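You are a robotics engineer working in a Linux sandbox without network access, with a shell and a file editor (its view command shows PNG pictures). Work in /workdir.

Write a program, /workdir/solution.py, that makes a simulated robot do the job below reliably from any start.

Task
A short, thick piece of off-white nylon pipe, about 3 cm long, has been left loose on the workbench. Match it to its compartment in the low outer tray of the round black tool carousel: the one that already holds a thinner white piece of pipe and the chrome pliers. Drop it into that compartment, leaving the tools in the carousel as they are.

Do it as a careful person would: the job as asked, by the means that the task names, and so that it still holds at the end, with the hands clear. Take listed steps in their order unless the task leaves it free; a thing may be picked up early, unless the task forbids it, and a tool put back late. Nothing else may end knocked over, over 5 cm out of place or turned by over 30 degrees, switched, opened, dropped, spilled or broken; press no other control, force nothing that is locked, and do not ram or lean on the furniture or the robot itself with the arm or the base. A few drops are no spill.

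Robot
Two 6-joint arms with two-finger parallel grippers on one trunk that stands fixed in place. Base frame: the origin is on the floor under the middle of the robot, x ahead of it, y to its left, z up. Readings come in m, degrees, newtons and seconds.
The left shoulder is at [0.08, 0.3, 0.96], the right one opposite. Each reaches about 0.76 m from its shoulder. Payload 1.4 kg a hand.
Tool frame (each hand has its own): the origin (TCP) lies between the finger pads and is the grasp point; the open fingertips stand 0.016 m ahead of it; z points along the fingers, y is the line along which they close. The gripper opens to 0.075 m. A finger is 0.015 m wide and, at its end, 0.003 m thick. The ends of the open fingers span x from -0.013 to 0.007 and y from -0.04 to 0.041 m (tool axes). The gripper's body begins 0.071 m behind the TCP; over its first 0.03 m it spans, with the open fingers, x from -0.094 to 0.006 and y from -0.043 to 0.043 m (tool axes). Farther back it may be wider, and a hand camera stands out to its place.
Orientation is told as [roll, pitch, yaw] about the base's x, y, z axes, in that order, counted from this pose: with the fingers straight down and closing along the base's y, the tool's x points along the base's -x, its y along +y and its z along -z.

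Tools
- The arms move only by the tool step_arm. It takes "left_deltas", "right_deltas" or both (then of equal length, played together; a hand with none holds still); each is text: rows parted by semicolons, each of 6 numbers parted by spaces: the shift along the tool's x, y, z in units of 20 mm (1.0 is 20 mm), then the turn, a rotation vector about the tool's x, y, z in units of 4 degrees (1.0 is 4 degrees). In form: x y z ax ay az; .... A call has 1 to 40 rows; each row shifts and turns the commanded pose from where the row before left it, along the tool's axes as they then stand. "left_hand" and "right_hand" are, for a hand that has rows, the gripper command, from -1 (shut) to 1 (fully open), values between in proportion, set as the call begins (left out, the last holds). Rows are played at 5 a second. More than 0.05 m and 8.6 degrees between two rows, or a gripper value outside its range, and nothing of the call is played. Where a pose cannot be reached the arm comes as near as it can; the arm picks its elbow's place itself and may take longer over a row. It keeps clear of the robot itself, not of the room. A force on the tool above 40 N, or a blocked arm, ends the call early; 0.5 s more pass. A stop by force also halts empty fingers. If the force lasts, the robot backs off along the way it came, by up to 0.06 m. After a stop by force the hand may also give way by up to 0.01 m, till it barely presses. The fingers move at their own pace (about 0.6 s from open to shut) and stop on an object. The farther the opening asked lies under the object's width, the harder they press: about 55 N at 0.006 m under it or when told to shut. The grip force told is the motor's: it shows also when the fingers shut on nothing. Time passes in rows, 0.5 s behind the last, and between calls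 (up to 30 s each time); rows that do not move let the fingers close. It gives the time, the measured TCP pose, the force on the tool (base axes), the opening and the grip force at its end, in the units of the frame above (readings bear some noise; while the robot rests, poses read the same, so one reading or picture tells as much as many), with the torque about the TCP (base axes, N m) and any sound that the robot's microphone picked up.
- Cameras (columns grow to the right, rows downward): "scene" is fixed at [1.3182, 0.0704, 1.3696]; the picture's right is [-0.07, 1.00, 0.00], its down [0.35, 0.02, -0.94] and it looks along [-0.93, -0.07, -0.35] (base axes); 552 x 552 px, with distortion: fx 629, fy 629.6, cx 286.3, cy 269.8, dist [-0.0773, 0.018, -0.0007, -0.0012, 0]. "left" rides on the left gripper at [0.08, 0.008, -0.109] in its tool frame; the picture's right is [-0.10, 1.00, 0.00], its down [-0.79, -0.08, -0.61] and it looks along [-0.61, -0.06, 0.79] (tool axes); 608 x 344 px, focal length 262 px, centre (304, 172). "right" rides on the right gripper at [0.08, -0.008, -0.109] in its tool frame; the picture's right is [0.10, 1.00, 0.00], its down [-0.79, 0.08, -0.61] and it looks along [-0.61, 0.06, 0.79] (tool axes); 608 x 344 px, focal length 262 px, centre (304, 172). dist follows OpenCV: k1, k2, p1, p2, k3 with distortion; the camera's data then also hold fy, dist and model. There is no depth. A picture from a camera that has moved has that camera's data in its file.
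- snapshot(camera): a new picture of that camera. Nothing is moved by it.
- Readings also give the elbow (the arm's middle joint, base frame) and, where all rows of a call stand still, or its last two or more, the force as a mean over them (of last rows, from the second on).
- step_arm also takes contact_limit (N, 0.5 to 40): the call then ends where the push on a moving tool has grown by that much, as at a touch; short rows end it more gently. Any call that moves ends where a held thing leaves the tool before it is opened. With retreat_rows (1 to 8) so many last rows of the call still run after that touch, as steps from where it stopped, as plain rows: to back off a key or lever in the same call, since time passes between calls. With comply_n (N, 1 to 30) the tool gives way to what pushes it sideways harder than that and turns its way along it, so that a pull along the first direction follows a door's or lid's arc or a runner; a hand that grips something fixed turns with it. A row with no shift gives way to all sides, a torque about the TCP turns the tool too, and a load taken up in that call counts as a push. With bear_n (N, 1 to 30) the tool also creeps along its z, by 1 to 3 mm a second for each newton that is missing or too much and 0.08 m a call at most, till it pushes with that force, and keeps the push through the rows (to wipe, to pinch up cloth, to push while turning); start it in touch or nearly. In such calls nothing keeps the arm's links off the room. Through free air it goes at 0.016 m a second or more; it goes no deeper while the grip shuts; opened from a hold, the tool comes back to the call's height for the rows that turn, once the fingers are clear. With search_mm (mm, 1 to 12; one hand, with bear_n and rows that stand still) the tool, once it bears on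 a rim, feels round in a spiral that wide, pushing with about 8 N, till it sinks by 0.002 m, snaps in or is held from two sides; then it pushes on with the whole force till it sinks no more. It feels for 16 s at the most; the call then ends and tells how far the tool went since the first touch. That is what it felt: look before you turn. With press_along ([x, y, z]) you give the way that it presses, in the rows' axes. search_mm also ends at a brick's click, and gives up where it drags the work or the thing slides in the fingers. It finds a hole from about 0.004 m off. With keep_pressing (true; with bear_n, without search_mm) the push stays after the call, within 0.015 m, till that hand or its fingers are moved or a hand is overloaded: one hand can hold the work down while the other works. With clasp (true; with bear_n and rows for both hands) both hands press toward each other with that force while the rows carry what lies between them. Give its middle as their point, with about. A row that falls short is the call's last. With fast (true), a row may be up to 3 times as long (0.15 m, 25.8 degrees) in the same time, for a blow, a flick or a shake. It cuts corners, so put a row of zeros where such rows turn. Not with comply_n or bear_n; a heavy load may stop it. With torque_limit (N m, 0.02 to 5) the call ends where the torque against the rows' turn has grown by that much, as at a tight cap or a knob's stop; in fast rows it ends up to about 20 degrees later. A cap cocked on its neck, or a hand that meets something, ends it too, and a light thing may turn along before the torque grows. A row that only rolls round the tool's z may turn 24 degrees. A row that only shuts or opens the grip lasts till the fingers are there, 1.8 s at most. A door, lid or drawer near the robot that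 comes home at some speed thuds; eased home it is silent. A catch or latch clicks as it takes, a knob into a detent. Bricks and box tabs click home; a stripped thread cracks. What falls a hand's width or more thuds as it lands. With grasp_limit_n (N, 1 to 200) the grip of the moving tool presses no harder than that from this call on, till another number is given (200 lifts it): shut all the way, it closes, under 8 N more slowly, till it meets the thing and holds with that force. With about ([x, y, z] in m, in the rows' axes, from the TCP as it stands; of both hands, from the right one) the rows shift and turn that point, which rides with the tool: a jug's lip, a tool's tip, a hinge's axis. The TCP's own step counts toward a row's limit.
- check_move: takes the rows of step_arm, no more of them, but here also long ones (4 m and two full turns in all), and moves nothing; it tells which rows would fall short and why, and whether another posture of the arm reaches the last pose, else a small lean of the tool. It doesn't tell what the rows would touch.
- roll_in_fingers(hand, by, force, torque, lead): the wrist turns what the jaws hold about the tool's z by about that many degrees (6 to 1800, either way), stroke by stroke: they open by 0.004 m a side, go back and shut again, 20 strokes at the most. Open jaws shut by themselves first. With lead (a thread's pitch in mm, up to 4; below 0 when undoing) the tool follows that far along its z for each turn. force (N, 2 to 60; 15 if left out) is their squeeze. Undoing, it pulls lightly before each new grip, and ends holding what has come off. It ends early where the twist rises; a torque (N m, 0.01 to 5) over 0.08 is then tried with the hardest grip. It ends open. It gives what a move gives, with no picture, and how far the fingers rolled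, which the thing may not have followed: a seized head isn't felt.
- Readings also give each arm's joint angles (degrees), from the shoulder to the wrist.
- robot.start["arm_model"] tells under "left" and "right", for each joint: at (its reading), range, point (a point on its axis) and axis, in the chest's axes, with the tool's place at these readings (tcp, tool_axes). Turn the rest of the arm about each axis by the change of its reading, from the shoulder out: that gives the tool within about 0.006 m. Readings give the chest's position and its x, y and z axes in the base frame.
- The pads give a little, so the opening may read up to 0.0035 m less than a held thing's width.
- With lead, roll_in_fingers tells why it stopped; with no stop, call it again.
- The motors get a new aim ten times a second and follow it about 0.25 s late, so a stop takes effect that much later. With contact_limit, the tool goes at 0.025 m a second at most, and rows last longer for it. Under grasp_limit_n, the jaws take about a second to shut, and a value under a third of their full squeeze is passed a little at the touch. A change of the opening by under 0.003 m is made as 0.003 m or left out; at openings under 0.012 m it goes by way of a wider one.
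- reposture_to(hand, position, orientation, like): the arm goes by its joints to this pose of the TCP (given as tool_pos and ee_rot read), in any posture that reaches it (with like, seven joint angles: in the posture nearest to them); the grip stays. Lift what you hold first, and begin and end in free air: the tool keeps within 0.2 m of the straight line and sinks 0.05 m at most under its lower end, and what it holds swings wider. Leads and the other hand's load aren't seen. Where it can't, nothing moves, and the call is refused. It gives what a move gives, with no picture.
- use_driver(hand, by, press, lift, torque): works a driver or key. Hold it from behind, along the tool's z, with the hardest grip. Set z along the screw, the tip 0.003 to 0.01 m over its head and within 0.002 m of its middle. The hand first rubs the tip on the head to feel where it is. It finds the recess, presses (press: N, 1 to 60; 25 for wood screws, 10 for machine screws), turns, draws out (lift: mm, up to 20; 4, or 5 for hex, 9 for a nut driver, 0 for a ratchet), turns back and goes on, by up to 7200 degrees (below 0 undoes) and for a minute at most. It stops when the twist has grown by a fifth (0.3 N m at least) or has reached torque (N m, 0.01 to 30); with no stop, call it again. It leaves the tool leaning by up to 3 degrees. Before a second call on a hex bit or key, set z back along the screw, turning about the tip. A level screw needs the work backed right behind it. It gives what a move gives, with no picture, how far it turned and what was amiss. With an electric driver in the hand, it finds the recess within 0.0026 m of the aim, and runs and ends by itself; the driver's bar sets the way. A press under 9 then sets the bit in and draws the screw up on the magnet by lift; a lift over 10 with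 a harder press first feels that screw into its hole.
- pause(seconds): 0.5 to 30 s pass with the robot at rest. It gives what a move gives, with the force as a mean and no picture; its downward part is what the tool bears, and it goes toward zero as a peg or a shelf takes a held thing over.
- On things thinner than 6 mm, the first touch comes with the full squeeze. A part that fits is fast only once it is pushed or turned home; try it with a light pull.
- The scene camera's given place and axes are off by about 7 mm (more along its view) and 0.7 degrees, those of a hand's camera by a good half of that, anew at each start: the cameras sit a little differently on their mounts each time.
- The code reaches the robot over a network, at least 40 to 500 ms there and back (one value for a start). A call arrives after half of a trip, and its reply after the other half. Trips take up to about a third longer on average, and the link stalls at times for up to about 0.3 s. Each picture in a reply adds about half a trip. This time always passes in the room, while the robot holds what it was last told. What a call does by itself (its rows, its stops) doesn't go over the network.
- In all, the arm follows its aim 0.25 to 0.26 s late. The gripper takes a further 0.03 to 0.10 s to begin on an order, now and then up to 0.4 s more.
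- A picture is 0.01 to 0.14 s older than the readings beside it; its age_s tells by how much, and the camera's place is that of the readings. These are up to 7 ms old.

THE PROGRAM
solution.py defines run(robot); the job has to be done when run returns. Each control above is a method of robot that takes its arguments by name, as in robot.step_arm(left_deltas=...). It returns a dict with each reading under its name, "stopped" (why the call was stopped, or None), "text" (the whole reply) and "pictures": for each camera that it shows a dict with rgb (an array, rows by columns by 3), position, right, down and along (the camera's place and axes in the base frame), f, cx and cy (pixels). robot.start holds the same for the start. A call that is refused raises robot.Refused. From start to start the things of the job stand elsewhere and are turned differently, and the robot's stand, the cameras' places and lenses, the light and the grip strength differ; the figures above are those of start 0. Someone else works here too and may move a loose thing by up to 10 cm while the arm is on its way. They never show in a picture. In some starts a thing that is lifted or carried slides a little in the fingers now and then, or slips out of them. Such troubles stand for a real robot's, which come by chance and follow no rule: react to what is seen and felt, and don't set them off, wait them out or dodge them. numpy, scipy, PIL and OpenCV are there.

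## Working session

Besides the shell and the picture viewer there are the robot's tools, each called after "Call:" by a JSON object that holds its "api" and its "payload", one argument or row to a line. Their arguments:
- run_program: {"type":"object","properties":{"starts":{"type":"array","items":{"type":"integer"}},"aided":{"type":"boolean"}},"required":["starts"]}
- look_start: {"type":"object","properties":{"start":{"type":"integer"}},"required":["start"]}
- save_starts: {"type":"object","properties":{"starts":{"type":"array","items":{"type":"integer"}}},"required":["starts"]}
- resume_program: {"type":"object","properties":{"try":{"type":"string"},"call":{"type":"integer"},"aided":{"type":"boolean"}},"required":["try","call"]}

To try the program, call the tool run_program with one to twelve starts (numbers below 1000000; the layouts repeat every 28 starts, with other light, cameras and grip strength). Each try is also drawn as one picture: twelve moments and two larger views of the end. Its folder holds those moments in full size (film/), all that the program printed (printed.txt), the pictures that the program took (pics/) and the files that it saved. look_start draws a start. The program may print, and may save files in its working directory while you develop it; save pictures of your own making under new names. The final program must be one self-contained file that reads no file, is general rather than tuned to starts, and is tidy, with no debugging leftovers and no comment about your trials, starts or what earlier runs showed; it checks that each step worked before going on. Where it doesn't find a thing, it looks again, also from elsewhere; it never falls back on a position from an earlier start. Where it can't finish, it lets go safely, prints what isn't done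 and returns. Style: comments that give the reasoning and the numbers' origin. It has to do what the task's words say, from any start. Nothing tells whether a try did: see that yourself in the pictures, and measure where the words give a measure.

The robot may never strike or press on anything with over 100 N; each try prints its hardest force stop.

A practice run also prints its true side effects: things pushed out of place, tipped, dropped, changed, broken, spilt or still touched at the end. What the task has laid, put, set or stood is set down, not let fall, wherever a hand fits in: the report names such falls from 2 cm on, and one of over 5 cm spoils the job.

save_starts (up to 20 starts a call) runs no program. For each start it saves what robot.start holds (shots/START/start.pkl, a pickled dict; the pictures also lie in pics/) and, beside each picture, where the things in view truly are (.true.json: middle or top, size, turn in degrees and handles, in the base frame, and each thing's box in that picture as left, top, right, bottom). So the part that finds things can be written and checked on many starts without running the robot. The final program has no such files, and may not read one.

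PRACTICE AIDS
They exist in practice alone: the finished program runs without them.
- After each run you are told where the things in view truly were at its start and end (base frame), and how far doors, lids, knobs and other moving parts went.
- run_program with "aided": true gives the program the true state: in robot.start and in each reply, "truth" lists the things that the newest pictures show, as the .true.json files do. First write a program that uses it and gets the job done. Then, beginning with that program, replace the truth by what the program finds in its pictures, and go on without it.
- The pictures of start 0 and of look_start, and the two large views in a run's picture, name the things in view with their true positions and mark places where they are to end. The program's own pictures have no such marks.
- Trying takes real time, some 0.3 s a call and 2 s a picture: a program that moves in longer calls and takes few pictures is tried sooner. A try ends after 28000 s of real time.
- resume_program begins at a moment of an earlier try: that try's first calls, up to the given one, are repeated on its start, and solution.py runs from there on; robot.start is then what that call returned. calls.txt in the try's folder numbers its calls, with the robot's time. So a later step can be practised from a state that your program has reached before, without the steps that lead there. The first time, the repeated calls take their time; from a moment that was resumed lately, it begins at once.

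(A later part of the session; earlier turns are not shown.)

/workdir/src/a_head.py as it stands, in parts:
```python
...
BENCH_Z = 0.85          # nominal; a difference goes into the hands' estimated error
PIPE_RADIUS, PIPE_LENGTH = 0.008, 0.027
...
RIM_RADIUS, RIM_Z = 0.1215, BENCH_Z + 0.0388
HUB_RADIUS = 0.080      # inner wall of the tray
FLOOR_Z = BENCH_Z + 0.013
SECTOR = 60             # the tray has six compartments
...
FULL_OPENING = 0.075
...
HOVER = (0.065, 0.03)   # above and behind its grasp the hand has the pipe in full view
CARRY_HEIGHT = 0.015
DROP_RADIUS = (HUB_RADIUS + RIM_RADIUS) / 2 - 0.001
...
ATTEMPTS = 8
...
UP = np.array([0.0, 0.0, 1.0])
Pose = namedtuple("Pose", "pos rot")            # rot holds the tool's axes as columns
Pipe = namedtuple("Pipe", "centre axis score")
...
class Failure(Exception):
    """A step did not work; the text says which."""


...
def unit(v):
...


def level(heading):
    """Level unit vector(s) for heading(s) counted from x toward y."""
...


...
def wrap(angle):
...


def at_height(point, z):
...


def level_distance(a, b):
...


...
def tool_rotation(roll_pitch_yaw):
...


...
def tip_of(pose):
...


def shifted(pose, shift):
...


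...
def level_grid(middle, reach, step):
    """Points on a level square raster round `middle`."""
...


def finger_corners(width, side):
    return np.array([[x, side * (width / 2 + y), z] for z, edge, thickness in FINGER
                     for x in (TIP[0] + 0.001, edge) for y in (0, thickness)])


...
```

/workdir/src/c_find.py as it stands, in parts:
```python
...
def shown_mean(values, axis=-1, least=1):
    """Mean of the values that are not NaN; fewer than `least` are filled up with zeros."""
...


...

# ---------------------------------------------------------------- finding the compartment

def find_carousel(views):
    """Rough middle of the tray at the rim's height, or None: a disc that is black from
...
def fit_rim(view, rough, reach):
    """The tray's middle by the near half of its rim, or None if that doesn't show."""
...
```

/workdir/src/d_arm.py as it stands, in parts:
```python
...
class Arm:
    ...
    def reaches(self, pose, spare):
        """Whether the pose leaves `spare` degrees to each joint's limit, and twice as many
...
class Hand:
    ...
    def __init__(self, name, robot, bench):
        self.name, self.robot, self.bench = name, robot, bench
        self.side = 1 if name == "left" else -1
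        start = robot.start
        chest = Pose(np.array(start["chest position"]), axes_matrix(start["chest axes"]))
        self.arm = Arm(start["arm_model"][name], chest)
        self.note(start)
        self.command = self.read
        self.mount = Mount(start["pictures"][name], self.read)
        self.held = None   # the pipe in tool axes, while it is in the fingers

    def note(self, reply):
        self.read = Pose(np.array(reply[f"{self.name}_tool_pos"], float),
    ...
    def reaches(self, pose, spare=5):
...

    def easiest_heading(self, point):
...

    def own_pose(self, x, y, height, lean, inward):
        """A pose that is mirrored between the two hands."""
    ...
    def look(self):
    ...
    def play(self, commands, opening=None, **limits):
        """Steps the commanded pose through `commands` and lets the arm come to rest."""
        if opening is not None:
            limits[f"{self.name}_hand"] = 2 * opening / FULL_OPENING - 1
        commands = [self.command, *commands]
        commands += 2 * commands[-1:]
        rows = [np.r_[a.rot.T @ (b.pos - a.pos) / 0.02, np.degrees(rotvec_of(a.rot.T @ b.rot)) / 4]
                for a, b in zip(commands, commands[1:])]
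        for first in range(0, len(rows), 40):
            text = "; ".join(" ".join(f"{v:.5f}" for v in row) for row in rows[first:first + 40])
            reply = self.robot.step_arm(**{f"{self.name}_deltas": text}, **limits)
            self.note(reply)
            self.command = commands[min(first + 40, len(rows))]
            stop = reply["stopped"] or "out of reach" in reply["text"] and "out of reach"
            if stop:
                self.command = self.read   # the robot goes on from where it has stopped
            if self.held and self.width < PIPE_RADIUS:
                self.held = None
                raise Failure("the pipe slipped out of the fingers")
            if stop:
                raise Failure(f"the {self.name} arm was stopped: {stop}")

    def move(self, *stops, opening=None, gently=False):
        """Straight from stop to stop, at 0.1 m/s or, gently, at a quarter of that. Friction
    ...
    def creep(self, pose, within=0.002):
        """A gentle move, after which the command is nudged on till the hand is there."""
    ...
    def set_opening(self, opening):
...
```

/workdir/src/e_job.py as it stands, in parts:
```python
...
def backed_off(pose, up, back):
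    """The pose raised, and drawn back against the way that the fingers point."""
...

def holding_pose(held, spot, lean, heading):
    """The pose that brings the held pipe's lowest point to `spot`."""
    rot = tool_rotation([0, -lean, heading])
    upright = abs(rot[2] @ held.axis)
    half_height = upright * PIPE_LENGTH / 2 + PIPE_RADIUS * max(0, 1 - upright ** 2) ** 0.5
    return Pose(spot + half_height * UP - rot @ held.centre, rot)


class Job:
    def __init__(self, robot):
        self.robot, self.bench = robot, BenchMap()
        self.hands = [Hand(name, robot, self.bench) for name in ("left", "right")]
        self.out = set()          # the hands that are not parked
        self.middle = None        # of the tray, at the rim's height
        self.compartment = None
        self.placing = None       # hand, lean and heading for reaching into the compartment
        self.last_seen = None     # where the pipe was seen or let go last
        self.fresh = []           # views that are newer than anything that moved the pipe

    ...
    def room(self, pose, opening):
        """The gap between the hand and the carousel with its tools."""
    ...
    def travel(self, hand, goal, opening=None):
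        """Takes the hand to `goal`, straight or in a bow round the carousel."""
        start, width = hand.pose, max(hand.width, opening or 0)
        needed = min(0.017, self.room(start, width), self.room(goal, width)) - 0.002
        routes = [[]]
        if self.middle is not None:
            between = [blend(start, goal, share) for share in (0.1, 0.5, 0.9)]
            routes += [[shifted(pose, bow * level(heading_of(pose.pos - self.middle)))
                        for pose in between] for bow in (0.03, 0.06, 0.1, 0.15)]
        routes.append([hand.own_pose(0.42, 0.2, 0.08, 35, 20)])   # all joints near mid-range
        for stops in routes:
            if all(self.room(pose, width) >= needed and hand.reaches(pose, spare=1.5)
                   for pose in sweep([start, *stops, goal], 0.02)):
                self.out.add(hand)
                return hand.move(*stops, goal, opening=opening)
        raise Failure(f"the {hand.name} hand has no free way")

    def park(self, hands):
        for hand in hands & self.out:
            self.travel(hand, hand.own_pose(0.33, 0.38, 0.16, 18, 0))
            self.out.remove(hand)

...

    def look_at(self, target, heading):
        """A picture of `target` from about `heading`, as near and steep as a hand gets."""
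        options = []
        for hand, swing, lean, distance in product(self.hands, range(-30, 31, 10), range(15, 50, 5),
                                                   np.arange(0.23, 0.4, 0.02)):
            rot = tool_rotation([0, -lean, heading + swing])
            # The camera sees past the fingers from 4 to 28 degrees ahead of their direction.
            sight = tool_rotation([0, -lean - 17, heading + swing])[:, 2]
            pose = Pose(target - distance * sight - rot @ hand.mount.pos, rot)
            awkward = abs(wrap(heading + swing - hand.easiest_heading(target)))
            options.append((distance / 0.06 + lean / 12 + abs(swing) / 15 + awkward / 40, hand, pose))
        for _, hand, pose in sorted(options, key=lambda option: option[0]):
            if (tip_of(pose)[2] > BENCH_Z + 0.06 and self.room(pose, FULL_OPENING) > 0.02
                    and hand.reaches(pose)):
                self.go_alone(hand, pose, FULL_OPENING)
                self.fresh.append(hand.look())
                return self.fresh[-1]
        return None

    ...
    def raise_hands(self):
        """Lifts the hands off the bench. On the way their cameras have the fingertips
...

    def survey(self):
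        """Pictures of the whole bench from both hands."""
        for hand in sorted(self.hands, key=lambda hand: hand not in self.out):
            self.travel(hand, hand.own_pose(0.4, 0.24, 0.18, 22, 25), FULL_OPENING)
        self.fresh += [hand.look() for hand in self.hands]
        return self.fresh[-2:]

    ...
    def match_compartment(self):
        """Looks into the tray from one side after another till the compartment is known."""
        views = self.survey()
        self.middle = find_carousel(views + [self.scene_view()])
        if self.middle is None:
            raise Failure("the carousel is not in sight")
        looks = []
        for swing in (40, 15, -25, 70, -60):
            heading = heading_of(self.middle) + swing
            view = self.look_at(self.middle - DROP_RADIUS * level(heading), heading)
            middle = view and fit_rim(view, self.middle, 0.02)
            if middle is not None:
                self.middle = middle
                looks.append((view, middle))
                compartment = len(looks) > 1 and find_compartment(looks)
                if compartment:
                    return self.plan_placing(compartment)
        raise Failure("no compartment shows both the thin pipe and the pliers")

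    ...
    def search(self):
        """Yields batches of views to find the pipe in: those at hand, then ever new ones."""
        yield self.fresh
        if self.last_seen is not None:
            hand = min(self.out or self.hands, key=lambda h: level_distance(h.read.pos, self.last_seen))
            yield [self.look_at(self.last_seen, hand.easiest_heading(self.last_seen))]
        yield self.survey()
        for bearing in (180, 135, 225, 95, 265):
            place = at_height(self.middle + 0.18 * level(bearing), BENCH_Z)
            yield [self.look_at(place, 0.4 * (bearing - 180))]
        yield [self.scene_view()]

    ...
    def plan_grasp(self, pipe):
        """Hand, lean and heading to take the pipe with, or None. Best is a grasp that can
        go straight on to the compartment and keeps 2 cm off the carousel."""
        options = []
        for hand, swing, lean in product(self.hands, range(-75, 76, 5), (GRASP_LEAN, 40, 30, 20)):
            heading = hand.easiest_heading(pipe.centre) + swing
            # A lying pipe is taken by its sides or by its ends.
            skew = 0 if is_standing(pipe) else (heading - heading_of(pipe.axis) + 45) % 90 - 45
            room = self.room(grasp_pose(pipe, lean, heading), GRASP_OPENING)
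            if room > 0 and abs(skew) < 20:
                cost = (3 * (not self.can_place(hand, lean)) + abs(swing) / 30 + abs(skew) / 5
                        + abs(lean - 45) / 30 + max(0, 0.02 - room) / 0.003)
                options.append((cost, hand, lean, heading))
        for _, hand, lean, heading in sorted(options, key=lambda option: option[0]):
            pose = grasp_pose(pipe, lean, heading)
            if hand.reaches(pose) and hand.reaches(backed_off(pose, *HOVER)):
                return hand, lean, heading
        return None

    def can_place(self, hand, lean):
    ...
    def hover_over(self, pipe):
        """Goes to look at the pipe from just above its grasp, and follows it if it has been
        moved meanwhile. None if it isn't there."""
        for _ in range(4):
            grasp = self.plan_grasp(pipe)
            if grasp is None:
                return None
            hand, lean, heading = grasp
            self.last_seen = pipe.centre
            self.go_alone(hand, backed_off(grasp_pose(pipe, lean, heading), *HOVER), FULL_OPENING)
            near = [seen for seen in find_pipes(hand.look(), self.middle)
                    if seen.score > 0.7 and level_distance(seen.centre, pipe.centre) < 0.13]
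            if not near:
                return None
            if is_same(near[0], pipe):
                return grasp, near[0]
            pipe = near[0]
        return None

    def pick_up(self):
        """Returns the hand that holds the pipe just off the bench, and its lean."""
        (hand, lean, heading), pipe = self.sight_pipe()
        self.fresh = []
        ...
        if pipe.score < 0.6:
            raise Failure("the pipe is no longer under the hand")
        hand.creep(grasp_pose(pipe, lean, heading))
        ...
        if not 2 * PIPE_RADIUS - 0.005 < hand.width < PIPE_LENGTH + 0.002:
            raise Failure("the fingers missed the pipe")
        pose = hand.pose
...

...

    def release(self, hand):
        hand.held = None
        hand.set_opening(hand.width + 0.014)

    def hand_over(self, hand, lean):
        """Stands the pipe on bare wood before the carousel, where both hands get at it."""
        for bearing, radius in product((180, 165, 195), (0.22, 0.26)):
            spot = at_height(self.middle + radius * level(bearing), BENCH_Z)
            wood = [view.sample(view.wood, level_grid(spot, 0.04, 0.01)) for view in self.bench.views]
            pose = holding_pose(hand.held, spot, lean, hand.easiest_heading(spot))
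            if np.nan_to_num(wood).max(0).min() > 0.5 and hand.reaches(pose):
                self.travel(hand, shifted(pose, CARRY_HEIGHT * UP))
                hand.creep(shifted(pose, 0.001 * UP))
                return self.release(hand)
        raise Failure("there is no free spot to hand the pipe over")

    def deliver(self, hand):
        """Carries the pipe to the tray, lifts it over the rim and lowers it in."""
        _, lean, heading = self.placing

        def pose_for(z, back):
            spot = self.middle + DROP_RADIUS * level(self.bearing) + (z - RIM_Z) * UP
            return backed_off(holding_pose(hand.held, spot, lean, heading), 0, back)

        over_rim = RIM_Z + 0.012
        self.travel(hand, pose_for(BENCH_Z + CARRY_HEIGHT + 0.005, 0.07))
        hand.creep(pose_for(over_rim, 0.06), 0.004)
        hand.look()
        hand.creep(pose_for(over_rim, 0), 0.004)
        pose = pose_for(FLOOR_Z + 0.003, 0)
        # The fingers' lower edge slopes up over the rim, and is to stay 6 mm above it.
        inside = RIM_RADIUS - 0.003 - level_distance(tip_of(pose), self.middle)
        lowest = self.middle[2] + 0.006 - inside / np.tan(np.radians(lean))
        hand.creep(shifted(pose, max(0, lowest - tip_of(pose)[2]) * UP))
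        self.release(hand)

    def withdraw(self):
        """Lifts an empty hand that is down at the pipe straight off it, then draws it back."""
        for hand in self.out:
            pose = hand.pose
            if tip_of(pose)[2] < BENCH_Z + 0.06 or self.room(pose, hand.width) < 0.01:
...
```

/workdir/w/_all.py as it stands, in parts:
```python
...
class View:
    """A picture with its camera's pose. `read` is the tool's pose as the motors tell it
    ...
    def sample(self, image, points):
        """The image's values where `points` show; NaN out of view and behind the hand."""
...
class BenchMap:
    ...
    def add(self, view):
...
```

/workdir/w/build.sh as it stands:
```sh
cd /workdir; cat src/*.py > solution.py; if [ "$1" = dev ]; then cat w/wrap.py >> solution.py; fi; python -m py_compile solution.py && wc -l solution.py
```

View /workdir/w/z.png

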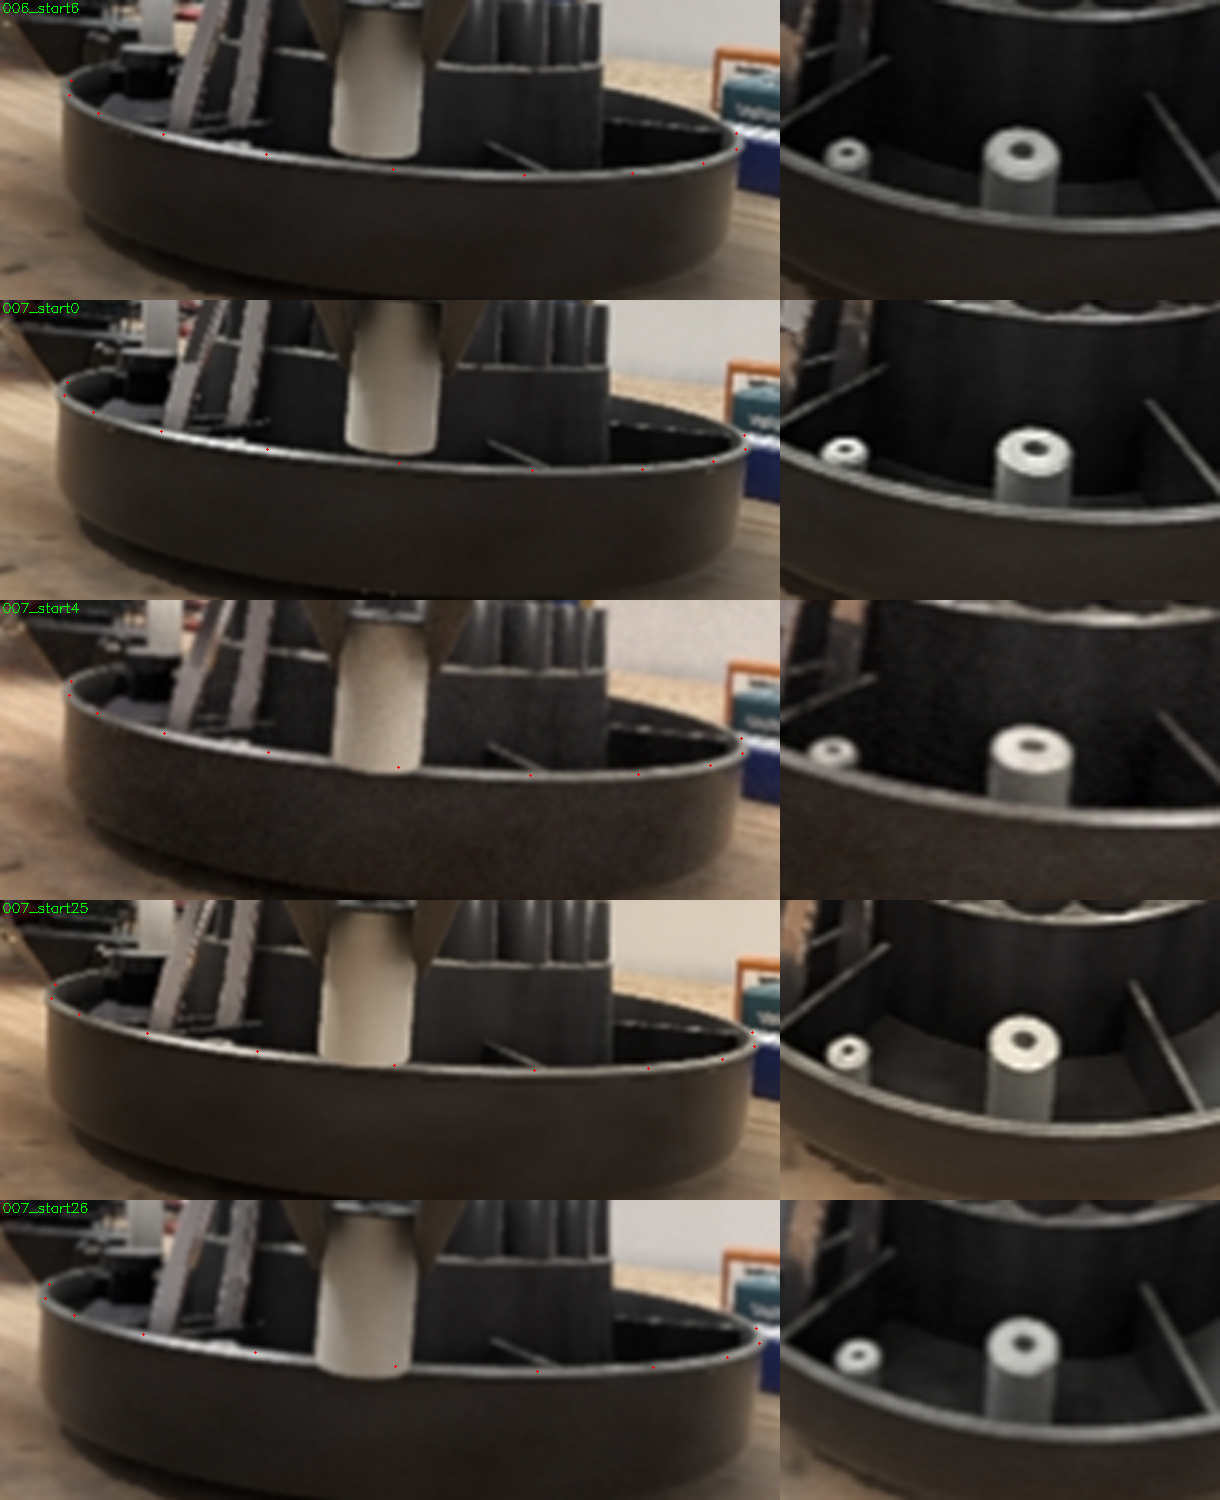

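```bash
cd /workdir && python - <<'E'
p='src/a_head.py';s=open(p).read()
s=s.replace('''    """A step did not work; the text says which."""
''','''    """The job can't be finished; the text says why."""


class Setback(Failure):
    """A step did not work, but may if it is tried again."""
''')
open(p,'w').write(s)
p='src/d_arm.py';s=open(p).read()
s=s.replace("raise Failure","raise Setback").replace("        self.held = None   # the pipe in tool axes, while it is in the fingers\n","        self.held = None     # the pipe in tool axes, while it is in the fingers\n        self.parked = True   # out of the other arm's way\n")
open(p,'w').write(s)
p='src/c_find.py';s=open(p).read()
s=s.replace('''# ---------------------------------------------------------------- finding the compartment''','''def fit_held(view, held):
    """The held pipe after any slide in the fingers, from where its lower end shows
    against the black carousel."""
    centre, axis = view.tool.pos + view.tool.rot @ held.centre, view.tool.rot @ held.axis
    front = unit((view.pos - centre) * [1, 1, 0])
    edge = centre - half_height(axis) * UP + abs(axis[2]) * PIPE_RADIUS * front
    slides = np.arange(-0.014, 0.008, 0.0005)
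    edges = (edge + slides[:, None] * UP)[:, None]
    band = np.array([aside * np.cross(front, UP) + up * UP
                     for aside in (-0.003, 0, 0.003) for up in (0.0005, 0.0015, 0.0025, 0.0035)])
    step = shown_mean(view.sample(view.light, edges + band) - view.sample(view.light, edges - band))
    if step.max() < 0.4:
        raise Setback("the pipe does not show in the fingers")
    return Pipe(held.centre + slides[step.argmax()] * view.tool.rot[2], held.axis, step.max())


# ---------------------------------------------------------------- finding the compartment''')
s+='''def pipe_in_tray(view, middle, compartment):
    """The spot of the compartment that looks most like the thick pipe, standing or lying:
    a patch of nylon's colour that is wider than the thin pipe. Its score is up to 1."""
    bearings = compartment.first + np.arange(3, SECTOR - 2, 0.5)
    bearings = bearings[abs(wrap(bearings - compartment.pliers)) > 8]
    radii = np.arange(HUB_RADIUS + 0.004, RIM_RADIUS - 0.006, 0.001)
    spots = at_height(middle, FLOOR_Z) + (level(bearings)[:, None] * radii[:, None]).reshape(-1, 3)
    spots = np.vstack([spots + top * UP for top in (PIPE_LENGTH, 2 * PIPE_RADIUS)])
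    sight = unit(view.pos - spots)[:, None]
    across = unit(np.cross(UP, sight))
    arc = np.radians(np.arange(0, 360, 30))[:, None]
    oval = PIPE_RADIUS * (0.8 * np.cos(arc) * across + 0.45 * np.sin(arc) * np.cross(sight, across))
    scores = shown_mean(view.sample(view.nylon * (1 - view.dark), spots[:, None] + oval), least=12)
    return Pipe(spots[scores.argmax()], UP, scores.max())


'''
open(p,'w').write(s)
p='src/a_head.py';s=open(p).read()
s=s.replace('''def finger_corners''','''def half_height(axis):
    """How far a pipe with this axis reaches below its centre."""
    return abs(axis[2]) * PIPE_LENGTH / 2 + np.hypot(*axis[:2]) * PIPE_RADIUS


def finger_corners''')
open(p,'w').write(s)

p='src/e_job.py';s=open(p).read()
a=s.index("def holding_pose");b=s.index("class Job")
s=s[:a]+'''def holding_pose(held, spot, rot):
    """The pose that brings the held pipe's lowest point to `spot`."""
    return Pose(spot + half_height(rot @ held.axis) * UP - rot @ held.centre, rot)


'''+s[b:]
s=s.replace("        self.out = set()          # the hands that are not parked\n","")
s=s.replace("        self.placing = None ","        self.bearing = None       # of the spot in it that the pipe goes to\n        self.placing = None ")
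s=s.replace("self.out.add(hand)","hand.parked = False").replace('raise Failure(f"the {hand.name} hand has no free way")','raise Setback(f"the {hand.name} hand has no free way")')
a=s.index("    def park(");b=s.index("    def look_at")
s=s[:a]+'''    def park(self, hand):
        if not hand.parked:
            self.travel(hand, hand.own_pose(0.33, 0.38, 0.16, 18, 0))
            hand.parked = True

    def go_alone(self, hand, goal):
        """Parks the other hand, and takes this one to `goal`, open."""
        self.park(self.hands[hand is self.hands[0]])
        self.travel(hand, goal, FULL_OPENING)

'''+s[b:]
s=s.replace("self.go_alone(hand, pose, FULL_OPENING)","self.go_alone(hand, pose)").replace("*HOVER), FULL_OPENING)","*HOVER))")
a=s.index("    def survey(");b=s.index("        looks = []")
s=s[:a]+'''    def survey(self, inward):
        """Pictures of the bench from high up, with both hands turned `inward`."""
        for hand in sorted(self.hands, key=lambda hand: hand.parked):
            self.travel(hand, hand.own_pose(0.4, 0.24, 0.18, 22, inward), FULL_OPENING)
        self.fresh += [hand.look() for hand in self.hands]
        return self.fresh[-2:]

    def scene_view(self):
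        picture = self.robot.snapshot(camera="scene")["pictures"]["scene"]
        return self.bench.add(View("scene", picture))

    def locate_carousel(self):
        views = []
        for inward in (25, 0, 45):
            views += self.survey(inward)
            middle = find_carousel([*views, self.scene_view()])
            if middle is not None:
                return middle
        raise Failure("the carousel is not in sight")

    def match_compartment(self):
        """Looks into the tray from one side after another till the compartment is known."""
        self.middle = self.locate_carousel()
'''+s[b:]
s=s.replace('''            hand = min(self.out or self.hands, key=lambda h: level_distance(h.read.pos, self.last_seen))''','''            hand = min(self.hands, key=lambda hand: level_distance(hand.read.pos, self.last_seen))''').replace("yield self.survey()","yield self.survey(25)")
s=s.replace('raise Failure("the pipe is no longer','raise Setback("the pipe is no longer').replace('raise Failure("the fingers missed','raise Setback("the fingers missed')
a=s.index("    def release(")
s=s[:a]+'''    def release(self, hand):
        """Opens by 7 mm a side, which keeps the fingers off the thin pipe and the divider."""
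        hand.held, width = None, hand.width
        hand.set_opening(width + 0.014)
        if hand.width < width + 0.007:
            raise Setback("the fingers did not open")

    def set_down(self, hand, spot, rot):
        pose = holding_pose(hand.held, at_height(spot, BENCH_Z + 0.001), rot)
        self.travel(hand, shifted(pose, CARRY_HEIGHT * UP))
        hand.creep(pose)
        self.release(hand)

    def hand_over(self, hand, lean):
        """Stands the pipe on bare wood before the carousel, where both hands get at it."""
        for bearing, radius in product((180, 165, 195), (0.22, 0.26)):
            spot = at_height(self.middle + radius * level(bearing), BENCH_Z)
            wood = [v.sample(v.wood, level_grid(spot, 0.04, 0.01)) for v in self.bench.views]
            rot = tool_rotation([0, -lean, hand.easiest_heading(spot)])
            if (np.nan_to_num(wood).max(0).mean() > 0.95
                    and hand.reaches(holding_pose(hand.held, spot, rot))):
                return self.set_down(hand, spot, rot)
        raise Failure("there is no free spot to hand the pipe over")

    def deliver(self, hand):
        """Carries the pipe to the tray, lifts it over the rim and lowers it in."""
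        _, lean, heading = self.placing
        rot = tool_rotation([0, -lean, heading])

        def pose_for(z, back):
            spot = at_height(self.middle + DROP_RADIUS * level(self.bearing), z)
            return backed_off(holding_pose(hand.held, spot, rot), 0, back)

        over_rim = RIM_Z + 0.012
        self.travel(hand, pose_for(BENCH_Z + CARRY_HEIGHT + 0.003, 0.07))
        hand.creep(pose_for(over_rim, 0.06), 0.004)

        view = hand.look()
        middle = fit_rim(view, self.middle, 0.012)
        if middle is None or level_distance(middle, self.middle) > 0.008:
            self.compartment = None
            raise Setback("the carousel is not where it was")
        self.middle = (self.middle + middle) / 2   # this view is nearer, but flatter
        hand.held = fit_held(view, hand.held)
        if hand.pose.pos[2] < pose_for(over_rim, 0).pos[2] - 0.004:
            hand.creep(pose_for(over_rim, 0.06), 0.004)
        hand.creep(pose_for(over_rim, 0), 0.004)

        pose = pose_for(FLOOR_Z + 0.003, 0)
        # The fingers' lower edge slopes up over the rim, and is to stay 6 mm above it.
        inside = RIM_RADIUS - 0.003 - level_distance(tip_of(pose), self.middle)
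        lowest = RIM_Z + 0.006 - inside / np.tan(np.radians(lean))
        hand.creep(shifted(pose, max(0, lowest - tip_of(pose)[2]) * UP))
        self.release(hand)

    def withdraw(self, hand):
        """Lifts a hand that is down at work straight off its place, then draws it back."""
        pose = hand.pose
        if tip_of(pose)[2] < BENCH_Z + 0.07 or self.room(pose, hand.width) < 0.005:
            self.last_seen = at_height(tip_of(pose), BENCH_Z)
            hand.move(backed_off(pose, 0.04 if hand.held else 0.025, 0.003), gently=True)
            hand.move(backed_off(pose, 0.065, 0.07))

    def clear_hands(self):
        """Gets the hands empty and off the work, whatever has happened before."""
        for hand in self.hands:
            if not hand.parked:
                self.withdraw(hand)
            if hand.held:
                self.set_down(hand, tip_of(hand.pose), hand.pose.rot)
                self.withdraw(hand)

    def is_delivered(self):
        """Whether the pipe, if it was let go at the tray, shows in its compartment."""
        if self.last_seen is None or level_distance(self.last_seen, self.middle) > RIM_RADIUS + 0.02:
            return False
        for swing in (0, -35, 35):
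            view = self.look_at(self.middle + DROP_RADIUS * level(self.bearing),
                                self.bearing + 180 + swing)
            if view and pipe_in_tray(view, self.middle, self.compartment).score > 0.85:
                return True
        return False

    def do(self):
        self.raise_hands()
        for _ in range(ATTEMPTS):
            try:
                self.clear_hands()
                if self.compartment is None:
                    self.match_compartment()
                if self.is_delivered():
                    return
                hand, lean = self.pick_up()
                if self.can_place(hand, lean):
                    self.deliver(hand)
                else:
                    self.hand_over(hand, lean)
            except (Setback, self.robot.Refused) as setback:
                print(f"Trying again: {setback}.")
        raise Failure("too much has gone wrong")


def run(robot):
    job = Job(robot)
    try:
        job.do()
        print("Done: the thick pipe is in the compartment with the thin pipe and the pliers.")
    except (Failure, robot.Refused) as failure:
        print(f"Not done: the thick pipe does not show in its compartment; {failure}.")
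    try:
        job.clear_hands()
        for hand in job.hands:
            job.park(hand)
    except (Failure, robot.Refused) as failure:
        print(f"The hands are not parked: {failure}.")
'''
open(p,'w').write(s)
E
sh w/build.sh dev
cat > w/sum.py <<'E'
import sys,glob,re
for d in sorted(glob.glob(f'/workdir/runs/{sys.argv[1]}_*')):
    try: L=open(d+'/log.txt').read().split('\n')
    except: continue
    g=lambda k:[l for l in L if k in l]
    sc=lambda k:[l.rsplit(',',1)[1].strip(' )') for l in g(k+' (')]
    tr=[];
    for l in g('snapshot'):
        m=re.search(r'\[[-\d., ]+\]$',l)
        if m and (not tr or tr[-1]!=m[0]): tr.append(m[0])
    rel=[re.search(r'miss (\[.*?\])',l)[1] for l in g('set_opening')]
    print(d.split('/')[-1],'views',len(g('view ')),'nolink',len(g('links []'))-1,[l.split('ment')[1] for l in g('find_compartment')],'refit',sc('refit_pipe'),'held',[l.split('(')[1].split(']')[0] for l in g('fit_held (')],sc('fit_held'),'tray',sc('pipe_in_tray'),'miss',*rel,'|',*tr)
E
```

```text
1255 solution.py
```

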